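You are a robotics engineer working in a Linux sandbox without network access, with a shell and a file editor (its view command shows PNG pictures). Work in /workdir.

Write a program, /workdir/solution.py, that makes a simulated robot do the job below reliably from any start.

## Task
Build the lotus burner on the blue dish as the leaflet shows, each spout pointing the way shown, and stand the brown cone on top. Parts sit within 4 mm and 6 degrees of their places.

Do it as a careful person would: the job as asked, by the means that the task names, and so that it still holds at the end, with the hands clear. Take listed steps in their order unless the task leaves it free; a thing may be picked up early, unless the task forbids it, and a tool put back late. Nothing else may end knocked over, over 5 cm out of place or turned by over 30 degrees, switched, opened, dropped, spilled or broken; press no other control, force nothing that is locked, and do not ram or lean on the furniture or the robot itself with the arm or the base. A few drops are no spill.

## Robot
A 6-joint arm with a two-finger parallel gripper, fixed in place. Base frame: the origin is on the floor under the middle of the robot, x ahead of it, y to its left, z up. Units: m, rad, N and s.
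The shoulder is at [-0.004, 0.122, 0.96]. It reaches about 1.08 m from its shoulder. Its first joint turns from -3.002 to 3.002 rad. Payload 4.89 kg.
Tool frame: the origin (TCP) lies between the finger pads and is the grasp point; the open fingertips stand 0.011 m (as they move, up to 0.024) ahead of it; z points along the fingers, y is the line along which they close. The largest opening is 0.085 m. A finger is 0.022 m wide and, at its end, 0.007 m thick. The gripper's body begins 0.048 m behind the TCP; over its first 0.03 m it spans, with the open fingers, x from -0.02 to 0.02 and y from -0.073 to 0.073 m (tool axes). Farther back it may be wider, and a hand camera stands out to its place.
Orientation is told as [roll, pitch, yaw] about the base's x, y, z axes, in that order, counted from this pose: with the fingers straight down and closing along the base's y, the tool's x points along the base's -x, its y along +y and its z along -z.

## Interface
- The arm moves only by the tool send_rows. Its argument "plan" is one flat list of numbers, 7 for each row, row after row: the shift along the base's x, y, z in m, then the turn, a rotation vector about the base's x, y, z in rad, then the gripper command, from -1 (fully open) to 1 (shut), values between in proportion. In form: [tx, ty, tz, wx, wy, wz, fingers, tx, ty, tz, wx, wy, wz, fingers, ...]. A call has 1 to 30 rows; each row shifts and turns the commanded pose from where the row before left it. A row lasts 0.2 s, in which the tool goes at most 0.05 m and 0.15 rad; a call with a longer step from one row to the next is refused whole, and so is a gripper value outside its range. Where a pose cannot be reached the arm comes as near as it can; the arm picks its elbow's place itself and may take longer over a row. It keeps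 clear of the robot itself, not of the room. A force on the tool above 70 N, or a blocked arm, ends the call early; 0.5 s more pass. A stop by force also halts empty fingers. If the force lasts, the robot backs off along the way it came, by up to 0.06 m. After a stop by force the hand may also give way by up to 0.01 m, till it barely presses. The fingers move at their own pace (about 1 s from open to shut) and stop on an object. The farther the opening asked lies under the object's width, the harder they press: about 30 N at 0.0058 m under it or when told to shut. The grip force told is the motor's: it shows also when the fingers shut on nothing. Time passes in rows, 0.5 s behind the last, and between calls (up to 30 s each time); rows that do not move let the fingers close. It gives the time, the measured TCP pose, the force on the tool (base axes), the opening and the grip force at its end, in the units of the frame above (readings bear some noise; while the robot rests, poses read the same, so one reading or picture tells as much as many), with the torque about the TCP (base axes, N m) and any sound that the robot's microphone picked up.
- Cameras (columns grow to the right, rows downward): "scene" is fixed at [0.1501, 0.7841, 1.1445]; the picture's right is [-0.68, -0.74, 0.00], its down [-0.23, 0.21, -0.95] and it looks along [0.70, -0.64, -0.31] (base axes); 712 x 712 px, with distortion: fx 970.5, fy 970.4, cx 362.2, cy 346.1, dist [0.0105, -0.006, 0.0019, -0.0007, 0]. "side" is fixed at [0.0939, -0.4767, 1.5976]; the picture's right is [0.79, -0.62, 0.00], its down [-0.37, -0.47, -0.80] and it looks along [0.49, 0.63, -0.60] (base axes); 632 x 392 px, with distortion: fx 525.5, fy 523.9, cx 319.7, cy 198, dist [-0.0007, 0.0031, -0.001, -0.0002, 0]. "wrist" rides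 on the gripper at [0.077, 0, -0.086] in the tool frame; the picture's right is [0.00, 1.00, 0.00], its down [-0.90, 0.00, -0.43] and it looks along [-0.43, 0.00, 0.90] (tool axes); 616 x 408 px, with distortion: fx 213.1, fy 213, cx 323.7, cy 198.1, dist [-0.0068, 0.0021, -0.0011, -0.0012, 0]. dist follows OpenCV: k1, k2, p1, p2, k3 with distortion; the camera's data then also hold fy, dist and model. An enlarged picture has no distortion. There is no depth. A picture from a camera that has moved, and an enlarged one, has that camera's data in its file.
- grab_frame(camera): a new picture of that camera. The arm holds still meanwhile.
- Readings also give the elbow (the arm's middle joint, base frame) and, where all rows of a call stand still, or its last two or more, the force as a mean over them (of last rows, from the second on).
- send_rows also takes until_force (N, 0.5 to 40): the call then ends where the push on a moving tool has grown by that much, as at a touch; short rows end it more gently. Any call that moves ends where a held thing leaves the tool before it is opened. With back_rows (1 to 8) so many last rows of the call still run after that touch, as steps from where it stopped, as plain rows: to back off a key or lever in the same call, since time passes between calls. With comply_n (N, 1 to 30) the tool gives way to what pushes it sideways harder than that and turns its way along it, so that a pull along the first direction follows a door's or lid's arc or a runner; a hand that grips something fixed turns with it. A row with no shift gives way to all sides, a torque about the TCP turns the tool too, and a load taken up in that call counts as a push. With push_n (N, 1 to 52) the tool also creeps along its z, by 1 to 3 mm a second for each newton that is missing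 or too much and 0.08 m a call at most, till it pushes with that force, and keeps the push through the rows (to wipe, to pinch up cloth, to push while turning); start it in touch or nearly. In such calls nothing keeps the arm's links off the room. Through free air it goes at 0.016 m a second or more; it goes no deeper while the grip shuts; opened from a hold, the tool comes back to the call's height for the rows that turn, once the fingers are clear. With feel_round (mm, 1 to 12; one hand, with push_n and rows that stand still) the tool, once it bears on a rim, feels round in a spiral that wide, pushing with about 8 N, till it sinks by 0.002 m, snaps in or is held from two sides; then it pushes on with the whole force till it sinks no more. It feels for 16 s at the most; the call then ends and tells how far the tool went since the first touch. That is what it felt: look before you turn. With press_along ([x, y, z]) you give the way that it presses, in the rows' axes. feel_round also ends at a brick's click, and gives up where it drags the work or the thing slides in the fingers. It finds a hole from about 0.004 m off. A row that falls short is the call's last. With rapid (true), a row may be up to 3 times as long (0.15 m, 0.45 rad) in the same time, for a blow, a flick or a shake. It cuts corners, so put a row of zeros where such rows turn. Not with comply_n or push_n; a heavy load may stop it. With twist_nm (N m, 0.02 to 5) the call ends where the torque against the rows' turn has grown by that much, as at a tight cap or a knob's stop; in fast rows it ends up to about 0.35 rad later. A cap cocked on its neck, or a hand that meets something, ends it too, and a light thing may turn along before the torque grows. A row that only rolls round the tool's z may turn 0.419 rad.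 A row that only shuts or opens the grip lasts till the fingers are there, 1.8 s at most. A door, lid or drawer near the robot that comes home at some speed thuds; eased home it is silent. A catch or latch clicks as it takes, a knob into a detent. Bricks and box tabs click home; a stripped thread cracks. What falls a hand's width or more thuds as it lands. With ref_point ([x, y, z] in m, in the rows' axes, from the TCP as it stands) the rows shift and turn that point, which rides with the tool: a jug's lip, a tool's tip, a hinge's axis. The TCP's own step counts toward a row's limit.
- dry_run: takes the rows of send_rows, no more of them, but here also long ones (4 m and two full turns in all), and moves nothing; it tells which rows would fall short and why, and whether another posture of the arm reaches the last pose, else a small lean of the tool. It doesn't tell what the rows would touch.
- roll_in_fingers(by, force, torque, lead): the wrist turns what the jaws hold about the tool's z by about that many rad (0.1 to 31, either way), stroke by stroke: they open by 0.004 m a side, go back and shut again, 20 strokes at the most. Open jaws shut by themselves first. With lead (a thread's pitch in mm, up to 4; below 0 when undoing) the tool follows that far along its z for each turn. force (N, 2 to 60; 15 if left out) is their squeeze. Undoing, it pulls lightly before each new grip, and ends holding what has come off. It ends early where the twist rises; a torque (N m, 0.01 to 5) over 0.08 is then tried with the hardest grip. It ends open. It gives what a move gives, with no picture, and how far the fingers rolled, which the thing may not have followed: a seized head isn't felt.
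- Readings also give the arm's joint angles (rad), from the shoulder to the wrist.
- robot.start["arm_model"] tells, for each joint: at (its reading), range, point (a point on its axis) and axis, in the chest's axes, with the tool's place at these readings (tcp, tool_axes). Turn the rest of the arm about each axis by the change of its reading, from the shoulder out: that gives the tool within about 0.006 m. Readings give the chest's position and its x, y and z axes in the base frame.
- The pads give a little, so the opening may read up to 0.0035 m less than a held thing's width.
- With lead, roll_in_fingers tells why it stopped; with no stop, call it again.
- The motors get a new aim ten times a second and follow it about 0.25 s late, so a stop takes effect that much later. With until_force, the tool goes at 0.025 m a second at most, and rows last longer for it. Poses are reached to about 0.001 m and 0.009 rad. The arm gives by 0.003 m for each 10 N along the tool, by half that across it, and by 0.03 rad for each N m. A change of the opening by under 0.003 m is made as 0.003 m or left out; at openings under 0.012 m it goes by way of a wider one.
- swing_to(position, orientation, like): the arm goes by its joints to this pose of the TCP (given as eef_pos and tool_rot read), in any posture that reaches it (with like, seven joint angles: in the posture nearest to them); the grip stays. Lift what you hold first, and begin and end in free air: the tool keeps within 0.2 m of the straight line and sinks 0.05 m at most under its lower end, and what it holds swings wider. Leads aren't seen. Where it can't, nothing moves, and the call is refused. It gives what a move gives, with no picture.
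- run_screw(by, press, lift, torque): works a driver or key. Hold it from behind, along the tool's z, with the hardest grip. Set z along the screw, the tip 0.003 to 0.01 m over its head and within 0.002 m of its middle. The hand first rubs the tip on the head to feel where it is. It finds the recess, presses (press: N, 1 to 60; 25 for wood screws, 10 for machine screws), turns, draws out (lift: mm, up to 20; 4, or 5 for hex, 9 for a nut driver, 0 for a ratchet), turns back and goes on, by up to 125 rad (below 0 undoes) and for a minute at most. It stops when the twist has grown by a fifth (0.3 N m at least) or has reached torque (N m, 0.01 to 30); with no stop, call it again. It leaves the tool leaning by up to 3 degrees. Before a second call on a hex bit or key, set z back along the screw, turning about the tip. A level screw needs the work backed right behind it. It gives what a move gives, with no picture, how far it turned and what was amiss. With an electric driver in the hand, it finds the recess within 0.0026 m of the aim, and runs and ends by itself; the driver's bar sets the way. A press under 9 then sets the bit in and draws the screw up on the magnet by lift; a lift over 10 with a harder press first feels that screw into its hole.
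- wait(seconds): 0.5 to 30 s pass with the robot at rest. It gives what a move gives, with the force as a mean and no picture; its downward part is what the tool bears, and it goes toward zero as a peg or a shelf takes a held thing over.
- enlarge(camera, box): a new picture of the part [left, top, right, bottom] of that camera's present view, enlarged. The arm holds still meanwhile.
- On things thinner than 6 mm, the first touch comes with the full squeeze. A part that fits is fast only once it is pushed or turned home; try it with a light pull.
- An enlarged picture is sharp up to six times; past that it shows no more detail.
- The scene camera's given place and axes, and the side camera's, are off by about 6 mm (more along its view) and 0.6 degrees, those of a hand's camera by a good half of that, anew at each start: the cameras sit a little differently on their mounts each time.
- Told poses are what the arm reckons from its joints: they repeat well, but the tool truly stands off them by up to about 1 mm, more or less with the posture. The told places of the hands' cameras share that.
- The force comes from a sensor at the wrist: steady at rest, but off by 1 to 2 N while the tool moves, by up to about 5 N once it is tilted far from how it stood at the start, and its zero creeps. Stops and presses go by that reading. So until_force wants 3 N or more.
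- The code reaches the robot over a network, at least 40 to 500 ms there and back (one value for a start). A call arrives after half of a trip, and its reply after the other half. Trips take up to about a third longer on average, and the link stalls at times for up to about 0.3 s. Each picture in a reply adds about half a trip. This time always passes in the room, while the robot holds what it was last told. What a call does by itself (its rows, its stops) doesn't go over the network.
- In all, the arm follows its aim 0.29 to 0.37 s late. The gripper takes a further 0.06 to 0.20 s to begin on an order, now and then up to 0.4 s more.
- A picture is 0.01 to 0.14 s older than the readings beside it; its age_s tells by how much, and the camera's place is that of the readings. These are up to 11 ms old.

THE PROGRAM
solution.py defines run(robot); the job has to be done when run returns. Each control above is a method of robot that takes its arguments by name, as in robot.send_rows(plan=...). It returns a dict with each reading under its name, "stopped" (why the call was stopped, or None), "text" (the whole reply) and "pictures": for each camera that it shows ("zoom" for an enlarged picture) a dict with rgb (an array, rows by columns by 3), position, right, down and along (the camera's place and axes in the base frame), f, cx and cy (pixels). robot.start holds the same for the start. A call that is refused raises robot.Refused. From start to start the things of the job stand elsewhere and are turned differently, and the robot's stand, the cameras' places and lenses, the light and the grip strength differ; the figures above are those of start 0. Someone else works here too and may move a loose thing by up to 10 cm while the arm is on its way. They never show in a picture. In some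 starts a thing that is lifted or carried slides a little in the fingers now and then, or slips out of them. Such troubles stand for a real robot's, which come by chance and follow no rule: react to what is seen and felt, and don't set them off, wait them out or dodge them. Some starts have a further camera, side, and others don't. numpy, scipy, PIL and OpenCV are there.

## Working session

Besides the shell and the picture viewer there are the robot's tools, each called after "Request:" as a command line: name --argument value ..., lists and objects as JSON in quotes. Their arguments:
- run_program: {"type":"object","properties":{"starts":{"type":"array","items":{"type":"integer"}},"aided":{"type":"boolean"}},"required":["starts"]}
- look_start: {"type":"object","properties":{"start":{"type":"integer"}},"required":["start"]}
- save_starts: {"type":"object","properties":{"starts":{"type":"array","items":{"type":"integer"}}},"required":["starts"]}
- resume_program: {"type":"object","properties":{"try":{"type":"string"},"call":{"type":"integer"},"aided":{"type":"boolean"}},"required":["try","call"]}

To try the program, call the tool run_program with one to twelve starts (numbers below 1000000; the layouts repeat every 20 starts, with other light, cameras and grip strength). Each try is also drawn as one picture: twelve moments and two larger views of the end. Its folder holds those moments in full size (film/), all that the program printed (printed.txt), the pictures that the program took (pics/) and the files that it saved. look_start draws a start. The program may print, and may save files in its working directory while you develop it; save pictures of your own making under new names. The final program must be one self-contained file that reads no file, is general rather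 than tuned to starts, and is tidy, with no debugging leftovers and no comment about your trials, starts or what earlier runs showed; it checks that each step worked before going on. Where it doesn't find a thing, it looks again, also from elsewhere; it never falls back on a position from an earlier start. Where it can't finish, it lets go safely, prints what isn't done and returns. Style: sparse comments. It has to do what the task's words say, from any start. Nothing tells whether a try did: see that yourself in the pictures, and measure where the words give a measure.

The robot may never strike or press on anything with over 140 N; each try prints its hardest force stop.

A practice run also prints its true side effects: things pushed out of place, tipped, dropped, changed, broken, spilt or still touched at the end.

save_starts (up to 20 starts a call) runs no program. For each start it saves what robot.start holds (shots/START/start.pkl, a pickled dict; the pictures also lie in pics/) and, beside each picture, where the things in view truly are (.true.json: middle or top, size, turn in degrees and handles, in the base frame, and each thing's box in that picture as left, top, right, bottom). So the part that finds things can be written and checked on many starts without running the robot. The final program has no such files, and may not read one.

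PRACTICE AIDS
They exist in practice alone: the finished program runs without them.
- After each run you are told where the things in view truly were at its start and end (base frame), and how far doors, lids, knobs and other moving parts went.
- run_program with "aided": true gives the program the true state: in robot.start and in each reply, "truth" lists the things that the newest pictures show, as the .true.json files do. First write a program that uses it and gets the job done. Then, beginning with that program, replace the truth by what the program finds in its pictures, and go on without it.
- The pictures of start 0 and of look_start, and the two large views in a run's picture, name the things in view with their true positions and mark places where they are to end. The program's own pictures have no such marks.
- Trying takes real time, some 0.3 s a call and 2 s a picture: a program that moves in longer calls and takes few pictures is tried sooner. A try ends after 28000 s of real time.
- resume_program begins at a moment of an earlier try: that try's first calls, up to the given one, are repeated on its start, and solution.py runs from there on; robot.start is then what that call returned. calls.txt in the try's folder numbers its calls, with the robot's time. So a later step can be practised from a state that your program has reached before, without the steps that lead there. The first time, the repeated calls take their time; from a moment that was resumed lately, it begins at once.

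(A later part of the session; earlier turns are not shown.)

```bash
cd /workdir && wc -l src/*.py && cat src/p1_core.py src/p2_view.py src/p3_fit.py
```

```text
  125 src/p1_core.py
  110 src/p2_view.py
  132 src/p3_fit.py
  184 src/p4_shapes.py
  201 src/p5_arm.py
  364 src/p6_bench.py
  412 src/p7_job.py
 1528 total
"""Builds the lotus burner: stems into the dish, bowls onto the stems, the cone on top."""
import itertools

import cv2
import numpy as np
from scipy.ndimage import binary_closing, binary_dilation, binary_opening, maximum_filter1d, minimum_filter1d
from scipy.optimize import least_squares
from scipy.spatial import KDTree
from scipy.spatial.transform import Rotation

MM = 0.001
DEG = np.pi / 180
UP = np.array([0.0, 0.0, 1.0])


class Trouble(Exception):
    """A step went wrong and has to be taken again."""

    weight = 1


class DeadEnd(Trouble):
    """Trying again is not likely to help."""

    weight = 5


# ---------------------------------------------------------------- geometry

def turn(vector):
    return Rotation.from_rotvec(vector).as_matrix()


def rotvec(matrix):
    return Rotation.from_matrix(matrix).as_rotvec()


def about_z(angle):
    return turn([0.0, 0.0, angle])


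def wrap(angle):
    return (angle + np.pi) % (2 * np.pi) - np.pi


def length(v):
    return np.linalg.norm(v, axis=-1)


def unit(v):
    return v / (length(v)[..., None] + 1e-12)


def span(reach, step):
    return np.arange(-round(reach / step), round(reach / step) + 1) * step


def lattice(x=(0,), y=(0,), z=(0,), roll=(0,), pitch=(0,), yaw=(0,)):
    return np.array(list(itertools.product(x, y, z, roll, pitch, yaw)), float)


class Pose:
    def __init__(self, p, R=None):
        self.p = np.array(p, float)
        self.R = np.eye(3) if R is None else np.array(R, float)

    def __call__(self, points):
        return np.asarray(points) @ self.R.T + self.p

    def __mul__(self, other):
        return Pose(self(other.p), self.R @ other.R)

    def inverse(self):
        return Pose(-self.p @ self.R, self.R.T)

    def shifted(self, shift):
        return Pose(self.p + shift, self.R)

    def at_height(self, z):
        return Pose([*self.p[:2], z], self.R)

    def varied(self, frame, x):
        """Shifted by x[:3] and turned by x[3:], both in that frame."""
        R = turn(frame.R @ x[3:])
        return Pose(frame(x[:3]) + R @ (self.p - frame.p), R @ self.R)

    @property
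    def axis(self):
        return self.R[:, 2]

    @property
    def heading(self):
        return np.arctan2(self.R[1, 0], self.R[0, 0])

    @property
    def tilt(self):
        return np.arccos(np.clip(self.R[2, 2], -1, 1))


def close(a, b, distance, angle):
    return length(a.p - b.p) < distance and length(rotvec(a.R @ b.R.T)) < angle


def ring(radius, z, n=24, centre=(0, 0), phase=0.0):
    a = phase + np.arange(n) * 2 * np.pi / n
    return np.c_[centre[0] + radius * np.cos(a), centre[1] + radius * np.sin(a), np.full(n, z)]


def circle(radius, z, n=24, centre=(0, 0)):
    """Edge samples are rows of a point and the edge's direction there."""
    return np.c_[ring(radius, z, n, centre), ring(1.0, 0.0, n, phase=np.pi / 2)]


def polyline(corners, n, weights=None):
    """n edge samples along a chain of corners, shared out by the links' lengths or weights."""
    links = np.diff(corners, axis=0)
    way = np.r_[0, np.cumsum(length(links) if weights is None else weights)]
    at = np.interp((np.arange(n) + 0.5) / n * way[-1], way, np.arange(len(way)))
    i = at.astype(int)
    return np.c_[corners[i] + links[i] * (at - i)[:, None], unit(links[i])]


def block(low, high, step):
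    axes = [np.linspace(a, b, int(np.ceil((b - a) / step)) + 1) for a, b in zip(low, high)]
    return np.stack(np.meshgrid(*axes), -1).reshape(-1, 3)
# ---------------------------------------------------------------- pictures

# Mean and spread of log(R/G), log(B/G) and log(G), counted from the table's wood.
COLOURS = {
    "wood": ((0.0, 0.0, -0.1), (0.04, 0.07, 0.35)),
    "white": ((-0.17, 0.29, 0.4), (0.06, 0.08, 0.35)),
    "blue": ((-0.42, 0.38, -0.6), (0.2, 0.1, 0.4)),
    "green": ((-0.42, 0.02, -0.15), (0.16, 0.11, 0.4)),
    "yellow": ((-0.05, -0.36, 0.1), (0.045, 0.16, 0.3)),
    "pink": ((0.15, 0.27, 0.0), (0.1, 0.08, 0.4)),
    "brass": ((0.16, -0.9, -0.2), (0.11, 0.35, 0.5)),
    "brown": ((0.13, -0.01, -1.25), (0.09, 0.14, 0.42)),
}


class View:
    """A picture with the pose of its camera."""

    def __init__(self, picture, mount=np.zeros(6)):
        self.rgb = picture["rgb"].astype(np.float32)
        self.size = np.array(self.rgb.shape[1::-1])
        self.f, self.centre = picture["f"], np.array([picture["cx"], picture["cy"]])
        u, _, vt = np.linalg.svd(np.array([picture["right"], picture["down"], picture["along"]]).T)
        self.told = Pose(picture["position"], u @ vt)
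        self.remount(mount)
        self.smooth = cv2.GaussianBlur(16 * np.sqrt(self.rgb + 8), (0, 0), 0.8)
        self.hand, self.masks = [], None
        self.hide([])

    def remount(self, mount):
        self.eye = self.told * Pose(mount[:3], turn(mount[3:]))

    def project(self, points):
        q = (points - self.eye.p) @ self.eye.R
        return q[..., :2] / np.maximum(q[..., 2:], 0.01) * self.f + self.centre

    def scale(self, point):
        return self.f / max((point - self.eye.p) @ self.eye.axis, 0.01)

    def hide(self, bodies):
        """Leaves out what lies behind the hand and these convex bodies."""
        self.hidden = np.zeros(self.rgb.shape[:2], np.float32)
        for points in self.hand + bodies:
            if ((points - self.eye.p) @ self.eye.axis).min() > 0.01:
                cv2.fillConvexPoly(self.hidden, cv2.convexHull(self.project(points).astype(np.int32)), 1.0)

    @staticmethod
    def sample(image, uv):
        flat = uv.reshape(-1, 2).astype(np.float32)
        padded = np.resize(flat, (len(flat) // 512 + 1, 512, 2))
        values = cv2.remap(image, padded, None, cv2.INTER_LINEAR, borderMode=cv2.BORDER_REPLICATE)
        return values.reshape((-1,) + image.shape[2:])[:len(flat)].reshape(uv.shape[:-1] + image.shape[2:])

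    def within(self, uv):
        return ((uv > 3) & (uv < self.size - 4)).all(-1)

    def sees(self, uv):
        return self.within(uv) & (self.sample(self.hidden, uv) < 0.1)

    def mask(self, colour):
        """How likely each pixel is to have that colour."""
        if self.masks is None:
            r, g, b = cv2.split(np.log(cv2.GaussianBlur(self.rgb, (0, 0), 0.8) + 4))
            tone = np.dstack([r - g, b - g, g])
            pixels, wood = tone[::4, ::4].reshape(-1, 3), np.array([0.18, -0.33, 4.8])
            for window in (0.14, 0.1, 0.07):
                near = pixels[(np.abs(pixels - wood) < (window, 1.5 * window, 0.8)).all(1)]
                wood = np.median(near, 0) if len(near) > 0.02 * len(pixels) else wood
            tone -= wood
            odds = {name: np.exp(-0.5 * (((tone - mean) / spread) ** 2).sum(2)) / np.prod(spread)
                    for name, (mean, spread) in COLOURS.items()}
            total = sum(odds.values()) + 0.02
            self.masks = {name: (odd / total).astype(np.float32) for name, odd in odds.items()}
        return self.masks[colour]

    def evidence(self, shape):
        """At half size: 1 where the shape's colour is, -1 where not, 0 where something else may be in front."""
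        gaps = np.ones((2 * int(self.f / 160) + 1,) * 2)
        patch = cv2.morphologyEx((self.mask(shape.colour) > 0.5).astype(np.uint8), cv2.MORPH_CLOSE, gaps)
        if shape.has_spout:
            cv2.fillPoly(patch, cv2.findContours(patch, cv2.RETR_EXTERNAL, cv2.CHAIN_APPROX_SIMPLE)[0], 1)
        signs = np.where(self.hidden > 0, patch * (shape.colour != "brass"), 2.0 * patch - 1)
        return cv2.pyrDown(signs.astype(np.float32))

    def outline(self, pose, points, n):
        """Edge samples round a convex body, as this camera sees it; long straight sides get few."""
        uv = self.project(pose(points))
        order = cv2.convexHull(uv.astype(np.float32), returnPoints=False).ravel()
        order = np.r_[order, order[0]]
        links = length(np.diff(uv[order], axis=0))
        return polyline(points[order], n, np.minimum(links, 1.3 * min(cv2.minAreaRect(uv.astype(np.float32))[1])))

    def normals(self, pose, edges):
        points = pose(edges[:, :3])
        uv = self.project(points)
        along = unit(self.project(points + 1e-4 * edges[:, 3:] @ pose.R.T) - uv)
        return uv, along[:, ::-1] * [-1, 1]

    def find_edges(self, uv, normal, reach):
        """The offset along each normal to the best edge within reach, and its strength."""
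        steps = np.arange(-np.ceil(reach) - 1, np.ceil(reach) + 1.01, 0.5)
        profile = sum(self.sample(self.smooth, (uv + k * normal[:, ::-1] * [-1, 1])[:, None]
                                  + steps[:, None] * normal[:, None]) for k in (-2, 0, 2)) / 3
        slope = length(profile[:, 2:] - profile[:, :-2])
        before, here, after, steps = slope[:, :-2], slope[:, 1:-1], slope[:, 2:], steps[2:-2]
        merit = ((here > before) & (here >= after)) * np.sqrt(here) * np.exp(-(steps / reach) ** 2)
        best = np.arange(len(uv)), merit.argmax(1)
        bend = np.minimum(before[best] - 2 * here[best] + after[best], -1e-6)
        offset = steps[best[1]] + np.clip(0.25 * (before[best] - after[best]) / bend, -0.5, 0.5)
        return offset, here[best] * (merit[best] > 0)
def fit_edges(views, edges_in, place, x, reaches, prior):
    """Adjusts x till the model place(x) lies on the pictures' edges; also tells the share that does."""
    x, share = np.array(x, float), 0.0
    for reach in reaches:
        pose, found, visible = place(x), [], 0
        for view in views:
            edges = edges_in(view, pose)
            uv, normal = view.normals(pose, edges)
            pixels = max(1.5, reach * view.scale(pose.p))
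            offset, strength = view.find_edges(uv, normal, pixels)
            seen = view.sees(uv + pixels * normal) & view.sees(uv - pixels * normal)
            ok, visible = seen & (strength > 1.5), visible + seen.sum()
            found.append((view, edges[ok, :3], (uv + offset[:, None] * normal)[ok], normal[ok],
                          max(0.5, pixels / 4)))

        def misfit(y):
            at = place(y)
            return np.concatenate([((v.project(at(points)) - uv) * normal).sum(1) / spread
                                   for v, points, uv, normal, spread in found])

        def cost(y):
            r = misfit(y)
            return np.r_[np.sign(r) * np.sqrt(np.log1p(r * r)), prior(y)]

        if len(misfit(x)) < 3 * len(x):
            return x, 0.0
        x = least_squares(cost, x, x_scale=MM, max_nfev=10).x
        share = (np.abs(misfit(x)) < 2).sum() / max(visible, 1)
    return x, share


def refine(views, shape, pose, frame, spreads, reaches=(1.5 * MM, 0.8 * MM, 0.5 * MM)):
    """Fits the pose to the edges; spreads tell how far it may be off in that frame (0: not at all)."""
    spreads = np.array(spreads, float)
    free = np.eye(6)[:, spreads > 0]
    x, share = fit_edges(views, shape.edges, lambda y: pose.varied(frame, free @ y), np.zeros(free.shape[1]),
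                         reaches, lambda y: 3 * y / spreads[spreads > 0])
    return pose.varied(frame, free @ x), share


def scan(views, shape, pose, frame, moves, by_colour=False, costs=0.0):
    """The best of these moves of the pose in that frame, and its merit: 0 to 1, less the move's cost."""
    turns, merit, count = turn(moves[:, 3:]), 0.0, 0.0
    for view in views:
        edges = shape.outline(view, pose) if by_colour else shape.edges(view, pose)
        points = pose(edges[:, :3])
        across = unit(np.cross(edges[:, 3:] @ pose.R.T, points - view.eye.p))
        across *= np.sign((across * (points - pose(shape.middle))).sum(1))[:, None]
        across *= 1.5 * MM if by_colour else max(0.6 * MM, 1 / view.scale(pose.p))
        inner, outer = (view.project(frame(frame.inverse()(points + side * across) @ turns.transpose(0, 2, 1)
                                           + moves[:, None, :3])) for side in (-1, 1))
        step = length(view.sample(view.smooth, inner) - view.sample(view.smooth, outer))
        step = np.sqrt(np.minimum(step / 30, 1))
        if by_colour:
            step *= view.sample(view.mask(shape.colour), inner)
        seen = view.sees(inner) & view.sees(outer)
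        merit, count = merit + (step * seen).mean(1), count + seen.mean(1)
    merit = merit / np.maximum(count, 0.6) - costs
    return pose.varied(frame, moves[merit.argmax()]), merit.max()


def match(views, shape, pose):
    return scan(views, shape, pose, pose, lattice())[1]


def colour_share(views, colour, spots, points):
    """For each spot, how much of the points round it have that colour."""
    total, count = 0.0, 0.0
    for view in views:
        uv = view.project(spots[:, None] + points)
        seen = view.sees(uv)
        total, count = total + (view.sample(view.mask(colour), uv) * seen).mean(1), count + seen.mean(1)
    return total / np.maximum(count, 0.7)


def peaks(spots, values, least, apart, n):
    """Indices of the best spots, no two of them close together."""
    values, best = values.copy(), []
    while len(best) < n and len(values) and values.max() > least:
        best.append(values.argmax())
        values[length(spots - spots[best[-1]]) < apart] = 0
    return best


class Silhouettes:
    """Fits a shape to the patches of its colour, however it lies."""

    def __init__(self, views, shape, point):
        self.views, self.shape, self.point = views, shape, point
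        self.evidence = [view.evidence(shape) for view in views]

    def cover(self, pose):
        """The evidence under the shape in that pose, and the shape's area, both in square metres."""
        sums, pieces = np.zeros(2), [pose(piece) for piece in self.shape.pieces]
        for view, evidence in zip(self.views, self.evidence):
            drawn = np.zeros(evidence.shape, np.uint8)
            for piece in pieces:
                cv2.fillConvexPoly(drawn, cv2.convexHull((8 * view.project(piece)).astype(np.int32)), 1, shift=4)
            area = cv2.countNonZero(drawn) * (2 / view.scale(self.point)) ** 2
            sums += cv2.mean(evidence, drawn)[0] * area, area
        return sums

    def merit(self, pose):
        return self.cover(pose)[0]

    def quality(self, pose):
        evidence, area = self.cover(pose)
        return evidence / max(area, 1e-4)

    def climb(self, pose, steps, freedoms=6):
        """Improves the pose by ever smaller moves about its middle."""
        moves = np.diag([1, 1, 1] + [2 / max(self.shape.height, 2 * self.shape.radius)] * 3)[:freedoms]
        best = self.merit(pose)
        for step in steps:
            before = -np.inf
            while best > before:
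                before = best
                for move in step * np.vstack([moves, -moves]):
                    trial = pose.varied(Pose(pose(self.shape.middle), pose.R), move)
                    best, pose = max((best, pose), (self.merit(trial), trial), key=lambda t: t[0])
        return pose

    def spin(self, pose):
        spins = span(np.pi * self.shape.has_spout, 12 * DEG)
        return max((pose * Pose(np.zeros(3), about_z(a)) for a in spins), key=self.merit)

    def search(self):
        leans = [(0, 0), (180, 0)] + list(itertools.product((50, 95), range(0, 360, 40)))
        turns = [about_z(heading * DEG) @ turn([0, tilt * DEG, 0]) for tilt, heading in leans]
        poses = [self.climb(Pose(self.point - R @ self.shape.middle, R), (8 * MM, 4 * MM), 5) for R in turns]
        poses = [self.climb(self.spin(pose), (2 * MM, MM)) for pose in sorted(poses, key=self.merit)[-5:]]
        return self.climb(self.spin(max(poses, key=self.merit)), (2 * MM, MM, 0.5 * MM, 0.25 * MM))
```

```bash
cd /workdir && cat src/p4_shapes.py src/p5_arm.py
```

```text
# ---------------------------------------------------------------- the kit

class Shape:
    """A round thing with its origin in the middle of its foot; the profile is (radius, height) in mm.

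    A part also has its width in the fingers, the height of the fingertips when it is taken standing (tips),
    the heights at which it is taken lying (waists) and the tilts in degrees at which it can be set down (rests).
    """

    has_spout = False

    def __init__(self, name, colour, profile, sides=48):
        self.name, self.colour = name, colour
        radii, levels = np.array(profile).T * MM
        self.radius, self.height = radii.max(), levels[-1]
        self.middle = UP * (levels[0] + levels[-1]) / 2
        self.hull = np.vstack([ring(r, z, sides) for r, z in zip(radii, levels)])
        self.solid = np.vstack([ring(np.interp(z, levels, radii), z, 8 + int(self.radius / MM))
                                for z in np.arange(self.height, levels[0] - MM, -4 * MM)])
        self.core = np.outer(np.linspace(0.3, 0.95, 10), UP * self.height)
        self.marks, self.pieces = np.zeros((0, 6)), [self.hull[::max(sides // 16, 1)]]
        self.pose, self.held, self.placed, self.in_doubt = None, False, False, False

    def lost(self, how):
        self.placed, self.in_doubt = False, True
        return Trouble(f"the {self.name} {how}")

    def outline(self, view, pose):
        return view.outline(pose, self.hull, 60)

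    def edges(self, view, pose):
        from_above = pose.inverse()(view.eye.p)[2] > self.height
        return np.vstack([self.outline(view, pose), self.marks if from_above else self.marks[:0]])

    def body(self):
        return self.pose(self.solid)

    def ways_round(self):
        """Its pose, and any other that comes to the same."""
        return [self.pose]

    @property
    def fallen(self):
        return self.pose is not None and self.pose.tilt > DEG

    def pin_down(self, views, pose):
        """Fits it upright, from a place that is right to a few millimetres."""
        if self.has_spout:
            spins = span(np.pi, 3 * DEG)
            spouts = pose(turn(np.outer(spins, UP)) @ self.spout.mean(0))
            shown = maximum_filter1d(colour_share(views, self.colour, spouts, ring(2 * MM, 0, 4)), 15, mode="wrap")
            moves = lattice(span(1.6 * MM, 0.8 * MM), span(1.6 * MM, 0.8 * MM), yaw=spins)
            pose = scan(views, self, pose, pose, moves, costs=-0.1 * np.resize(shown, len(moves)))[0]
        moves = lattice(span(2 * MM, 0.4 * MM), span(2 * MM, 0.4 * MM), yaw=span(3 * DEG * self.has_spout, DEG))
        pose = scan(views, self, pose, pose, moves)[0]
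        return refine(views, self, pose, pose, [0.01, 0.01, 0, 0, 0, 0.1 * self.has_spout], (0.8 * MM, 0.5 * MM))[0]

    def standing(self, view):
        """Its pose near the known one, and whether the view bears that out."""
        moves = lattice(span(12 * MM, MM), span(12 * MM, MM))
        pose, merit = scan([view], self, self.pose, self.pose, moves, True)
        pose = self.pin_down([view], pose)
        return pose, merit > 0.4 and match([view], self, pose) > 0.7

    def in_hand(self, view, tool):
        """The same between the fingers, where it may have slid or swung."""
        pose, spin = self.pose, self.has_spout
        for moves in (lattice(span(3 * MM, 1.5 * MM), [0], np.arange(-6, 24) * MM, pitch=span(24 * DEG, 4 * DEG),
                              yaw=span(12 * DEG * spin, 4 * DEG)),
                      lattice(span(2 * MM, 0.5 * MM), span(0.5 * MM, 0.5 * MM), span(2 * MM, 0.5 * MM),
                              pitch=span(3 * DEG, 1.5 * DEG), yaw=span(4 * DEG * spin, 2 * DEG))):
            frame = Pose(pose(UP * (self.tips + self.height) / 2), tool.R)
            costs = np.minimum(np.abs(moves) @ [10, 0, 10, 0, 0.3, 0.1], 0.05) + 0.3 * np.abs(moves[:, 4]) * (not spin)
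            pose = scan([view], self, pose, frame, moves, costs=costs)[0]
        fits = [refine([view], self, pose.varied(frame, swing), frame, [0.002, 0.001, 0.002, 0.01, 0.03, 0.1 * spin])
                for swing in lattice(pitch=span(4 * DEG * spin, 4 * DEG))]
        pose = max(fits, key=lambda t: t[1])[0]
        return pose, match([view], self, pose) > 0.7

    def sits(self, base, seat, depth, spout=0.0):
        """Its foot goes depth deep into its base, to the point seat there; spout is told in the dish's axes."""
        self.base, self.seat, self.depth = base, np.array(seat), depth
        self.place = Pose(base.place(seat), about_z(spout))
        return self


class Dish(Shape):
    SOCKETS = np.array([(4, -10), (30, 29), (-17, 34)]) * MM
    PEBBLES = np.array([(-52, -12, 12.3, 11), (-40, -32, 11.3, 8)]) * MM
    FLOOR = 9 * MM

    def __init__(self):
        super().__init__("blue dish", "blue", [(80, 0), (85, 21)], 96)
        self.marks = np.vstack(
            [circle(84.95 * MM, 20.75 * MM, 48), circle(80.35 * MM, 22 * MM, 72)]
            + [circle(r, z, 24, (x, y)) for x, y, z, r in self.PEBBLES]
            + [circle(r * MM, z * MM, 20, at) for at in self.SOCKETS
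               for r, z in ((12.5, 29), (8.25, 29), (6.25, 27))])
        self.solid = np.vstack(
            [self.solid, ring(80 * MM, 22 * MM, 120), ring(78 * MM, 14 * MM, 120)]
            + [ring(r * MM, z * MM, 20, at) for at in self.SOCKETS
               for r, z in ((8, 29), (12.5, 29), (12.5, 22), (12.5, 15))]
            + [ring(k * r, z + up * r, 12, (x, y)) for x, y, z, r in self.PEBBLES for k, up in ((1, 0), (0.6, 0.6))])
        self.place = Pose(np.zeros(3))

    def edges(self, view, pose):
        return self.marks


class Stem(Shape):
    def __init__(self, name, height):
        super().__init__(name, "brass", [(5, 0), (5.9, 1.3), (5.9, height - 1.3), (5, height)])
        self.marks = circle(4.8 * MM, self.height, 24)
        self.width, self.tips = 12 * MM, max(self.height - 50 * MM, 25 * MM)
        self.waists, self.rests = np.linspace(0, self.height, 9), (0, 90)

    def ways_round(self):
        return [self.pose, self.pose * Pose(UP * self.height, turn([np.pi, 0, 0]))]

    def outline(self, view, pose):
        """The foot of a standing stem may be in a hole."""
        edges = view.outline(pose, self.hull, 80)
        return edges if pose.tilt > 0.3 else edges[edges[:, 2] > min(26 * MM, 0.45 * self.height)]

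    def by_top(self, view, shifts):
        """Its sides mirror the room, but its top is a smooth disc with a sharp rim, yellow or glaring."""
        rings = np.array([view.sample(view.smooth, view.project(self.pose(ring(r * MM, self.height)) + shifts[:, None]))
                          for r in (3.3, 4.1, 4.45, 4.8, 5.15, 5.5)])
        steps = length(np.diff(rings, axis=0))
        inside, rim = steps[0], steps[1:].max(0)
        red, green, blue = rings[1].mean(1).T
        merit = (rim / (rim + inside + 4)).mean(1) * np.minimum(4 - 4 * blue / green + (red > 250), 1)
        near = length(shifts - shifts[merit.argmax()]) < 2 * MM
        shift = np.average(shifts, 0, near * np.exp(30 * (merit - merit.max())))
        return self.pose.shifted(shift), merit.max() > 0.62

    def standing(self, view):
        pose, seen = self.by_top(view, lattice(span(12 * MM, 0.4 * MM), span(12 * MM, 0.4 * MM))[:, :3])
        pose, share = refine([view], self, pose, pose, [0.001, 0.001, 0, 0, 0, 0], (0.6 * MM, 0.4 * MM))
        return pose, seen and share > 0.2

    def in_hand(self, view, tool):
        shifts = lattice(y=span(1.5 * MM, 0.3 * MM), z=np.arange(-10, 52, 0.5) * MM)[:, :3]
        return self.by_top(view, shifts @ tool.R.T)


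class Bowl(Shape):
    """Twelve-sided, on a collar, with its spout along x."""

    has_spout = True

    def __init__(self, colour, r, with_ring=False):
        super().__init__(colour + " bowl", colour, [(r - 0.3, 18), (r + 0.1, 29.3), (r - 0.8, 30)], 12)
        side = np.array([(r - 1, 7.05, 27.7), (r + 10.7, 4.3, 27.5)]) * MM
        spout = polyline(np.vstack([side, side[::-1] * [1, -1, 1]]), 36)
        if with_ring:
            inside = [circle(15.8 * MM, 24.8 * MM, 28), circle(12.8 * MM, 23 * MM, 28)]
        else:
            inside = [polyline(np.array([(4, y, 19.5), (r - 8, y, 19.5)]) * MM @ about_z(a * DEG), 4)
                      for a in np.arange(22.5, 360, 45) for y in (-0.45, 0.45)]
        self.marks = np.vstack([polyline(ring((r - 3) * MM, 29.5 * MM, 12)[1:], 44), spout] + inside)
        self.core = ring((r - 2) * MM, 28 * MM, 12)
        self.spout = spout[4:-4:2, :3]
        collar = np.vstack([ring(11.5 * MM, z, 16) for z in (0, 18 * MM)])
        self.pieces += [collar, np.vstack([side, side * [1, -1, 1], side * [1, 1, 0.7], side * [1, -1, 0.7]])]
        self.solid = np.vstack([self.solid, collar, self.spout, self.spout - UP * 8 * MM])
        self.width, self.tips, self.waists, self.rests = (2 * r - 1) * MM, 7 * MM, [24 * MM], (0, 50, 68, 80, 180)


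class Cone(Shape):
    def __init__(self):
        super().__init__("brown cone", "brown", [(11.6, 0), (11.3, 5), (6.3, 34), (3.8, 40)])
        self.width, self.tips = 18 * MM, 16.5 * MM
        self.waists, self.rests = np.arange(18, 39, 4) * MM, (0, 100)


def kit():
    """The dish, and the parts in the leaflet's order."""
    dish = Dish()
    stems = [Stem(name + " stem", height).sits(dish, [*socket, dish.FLOOR], 20 * MM)
             for name, height, socket in zip(("short", "medium", "long"), (46, 82, 118), dish.SOCKETS)]
    bowls = [bowl.sits(stem, UP * (stem.height - 14 * MM), 14 * MM, spout * DEG) for bowl, stem, spout in
             zip((Bowl("green", 29), Bowl("yellow", 26), Bowl("pink", 23, True)), stems, (-108, -123.7, -6.1))]
    return dish, stems + bowls + [Cone().sits(bowls[-1], UP * 18 * MM, 12 * MM)]
# ---------------------------------------------------------------- the arm

DOWN = np.diag([-1.0, 1.0, -1.0])
WIDEST = 85 * MM
SHOULDER = np.array([0.06, 0.0, 0.96])
WRIST_ASIDE = 0.107


def fingertip(opening):
    """How far the fingertips stand ahead of the TCP."""
    return 0.011 + 0.92 * (np.sqrt(0.05715 ** 2 - (opening / 2 - 0.005) ** 2) - 0.043)


def hand_boxes(narrow, wide):
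    """The room the hand takes between two openings: corners of boxes in the tool's frame, for y > 0."""
    a, b, tip = narrow / 2 / MM, wide / 2 / MM, fingertip(narrow) / MM
    return np.array([[(-11, a, tip - 6), (11, b + 7, tip)],
                     [(-11, a, tip - 38), (11, b + 13, tip - 6)],
                     [(-20, a, -66), (20, b + 32, tip - 36)],
                     [(-20, 0, -70), (20, max(b + 32, 50), -48)],
                     [(-20, 0, -110), (20, 62 + 0.3 * b, -62)],
                     [(-57, 0, -125), (100, 15, -79)],
                     [(-40, 0, -170), (40, 40, -85)],
                     [(-60, 0, -300), (60, 60, -170)]]) * MM


def clearance(tool, boxes, points):
    q = tool.inverse()(points[length(points - tool.p) < 0.3])
    q[:, 1] = np.abs(q[:, 1])
    return min(length(np.maximum(np.maximum(low - q, q - high), 0)).min(initial=0.1) for low, high in boxes)


def lowest_point(tool, boxes):
    up = tool.R[2] * [1, -np.sign(tool.R[2, 1]), 1]
    return tool.p[2] + (np.array(boxes) * up).min(1).sum(1).min()


def upright(position, yaw, pitch=0.0):
    return Pose(position, about_z(yaw) @ turn([0, pitch, 0]) @ DOWN)


def bearing(position):
    """About the angle of the arm's first joint when the tool is there."""
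    x, y, _ = position - SHOULDER
    return np.arctan2(y, x) - np.arcsin(WRIST_ASIDE / max(np.hypot(x, y), 0.2))


def lean_and_yaw(tool):
    """The yaw is counted so that it doesn't jump within the last joint's range."""
    lean = unit(np.cross(tool.axis, UP)) * (np.pi - tool.tilt)
    yaw = Pose(tool.p, turn(-lean) @ tool.R @ DOWN).heading
    return np.r_[lean, bearing(tool.p) + wrap(yaw - bearing(tool.p))]


def wrist_joints(tool):
    """The middles of the three housings behind the hand, the forearm's end last."""
    wrist = tool([0, 0, -0.242])
    left = about_z(bearing(wrist))[:, 1]
    inner = wrist - 0.1 * unit(np.cross(tool.axis, left))
    return np.array([wrist, inner, inner - WRIST_ASIDE * left])


def wrist_clearance(tool, points):
    return length(points[:, None] - wrist_joints(tool)).min(initial=1.0) - 0.07


def headroom(tool):
    """How far the arm could lift the tool from there; below 0 if it is out of reach."""
    *flat, z = wrist_joints(tool)[2] - SHOULDER
    return np.sqrt(max(0.808 ** 2 - np.dot(flat, flat), 0)) - abs(z)


def way_out(tool):
    """As near to straight up as open fingers can go past a thing between them."""
    return unit(UP - tool.R[2, 1] * tool.R[:, 1])


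def wrist_allows(tool):
    *lean, yaw = lean_and_yaw(tool)
    return abs(yaw - bearing(tool.p)) < 2.85 - 0.5 * length(np.array(lean))


def path(start, end, step=0.04):
    a, b = np.r_[start.p, lean_and_yaw(start)], np.r_[end.p, lean_and_yaw(end)]
    rows = max(length((b - a)[:3]) / step, (length((b - a)[3:6]) + abs(b[6] - a[6])) / 0.14)
    return [Pose(x[:3], turn(x[3:6]) @ about_z(x[6]) @ DOWN) for x in np.linspace(a, b, int(rows) + 2)]


def through(corners, step):
    poses = corners[:1]
    for corner in corners[1:]:
        if not close(corner, poses[-1], MM, 0.01):
            poses += path(poses[-1], corner, step)[1:]
    return poses


class Arm:
    def __init__(self, robot):
        self.robot, self.state = robot, robot.start
        self.grip = 1 - 2 * min(self.width, WIDEST) / WIDEST
        self.lens = View(robot.start["pictures"]["wrist"])
        self.camera = self.pose.inverse() * self.lens.told
        self.mount = np.zeros(6)
        self.held, self.hold, self.gripped = None, None, None

    @property
    def pose(self):
        return Pose(self.state["eef_pos"], Rotation.from_euler("xyz", self.state["tool_rot"]).as_matrix() @ DOWN)

    @property
    def width(self):
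        return self.state["width"]

    @property
    def force(self):
        return np.array(self.state["contact_force"])

    def send(self, poses, **guards):
        """Goes through the poses from the first one on; False if it was stopped."""
        rows = [[*(b.p - a.p), *rotvec(b.R @ a.R.T), self.grip] for a, b in zip(poses, poses[1:])]
        for i in range(0, len(rows), 30):
            reply = self.robot.send_rows(plan=np.ravel(rows[i:i + 30]).tolist(), **guards)
            self.state = self.robot.wait(seconds=0.5) if reply["stopped"] else reply
            self.check_hold()
            if reply["stopped"]:
                return False
            if "out of reach" in reply["text"] and length(self.pose.p - poses[:i + 31][-1].p) > 3 * MM:
                raise Trouble("the arm fell short")
        return True

    def check_hold(self):
        part = self.held
        if not part:
            return
        part.pose = self.pose * self.hold
        if abs(self.width - self.gripped) > 4 * MM:
            self.state = self.robot.wait(seconds=1.0)
            self.gripped = self.width
            if self.width > 3 * MM:
                raise Trouble(f"the {part.name} has shifted in the fingers")
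            self.held, part.held = None, False
            raise part.lost("slipped out of the fingers")

    def follow(self, poses):
        if not self.send(poses):
            raise Trouble("the arm was stopped on its way")

    def move(self, target, step=0.04):
        self.follow(path(self.pose, target, step))

    def feel(self, shift, force=4, step=3 * MM):
        """Goes on in a straight line; False if it touched something."""
        return self.send(path(self.pose, self.pose.shifted(shift), step), until_force=force)

    def align(self, target, point=np.zeros(3)):
        """Brings the tool to the target, and that point of the tool's frame closely so."""
        self.move(target, 0.015)
        for _ in range(3):
            error = target(point) - self.pose(point)
            if length(error[:2]) < 0.5 * MM and abs(error[2]) < 1.5 * MM:
                break
            self.move(self.pose.shifted(0.6 * error))

    def open_to(self, opening):
        self.grip = 1 - 2 * float(np.clip(opening, 0, WIDEST)) / WIDEST
        self.send([self.pose] * 2)
        self.send([self.pose] * 2)

    def grasp(self, part):
        self.open_to(0)
        if not -6 * MM < self.width - part.width < 4 * MM:
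            raise part.lost("was not gripped properly")
        hold = self.pose.inverse() * part.pose
        self.held, self.hold, self.gripped = part, Pose(hold.p * [1, 0, 1], hold.R), self.width
        part.held, part.placed = True, False

    def release(self, play):
        self.held.held, self.held = False, None
        self.open_to(self.width + play)

    def picture(self, box):
        reply = self.robot.enlarge(camera="wrist", box=[int(v) for v in box])
        view = View(reply["pictures"]["zoom"], self.mount)
        for low, high in hand_boxes(self.width, self.width)[:4]:
            corners = block([0, low[1] + MM, low[2]], high + MM, 1.0)
            view.hand += [self.pose(corners), self.pose(corners * [1, -1, 1])]
        view.hide([])
        return view

    def close_up(self, points, margin=12 * MM):
        """An enlarged picture that takes in these points."""
        self.lens.told = self.pose * self.camera
        self.lens.remount(self.mount)
        uv, margin = self.lens.project(points), margin * self.lens.scale(points.mean(0))
        low = np.clip(uv.min(0) - margin, 0, self.lens.size - 60)
        return self.picture([*low, *np.clip(uv.max(0) + margin, low + 60, self.lens.size)])

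    def overview(self, half_width=0.32):
        width, height = self.lens.size
        return self.picture([(0.52 - half_width) * width, 0, min(0.52 + half_width, 1) * width,
                             min(2 * half_width, 1) * height])
```

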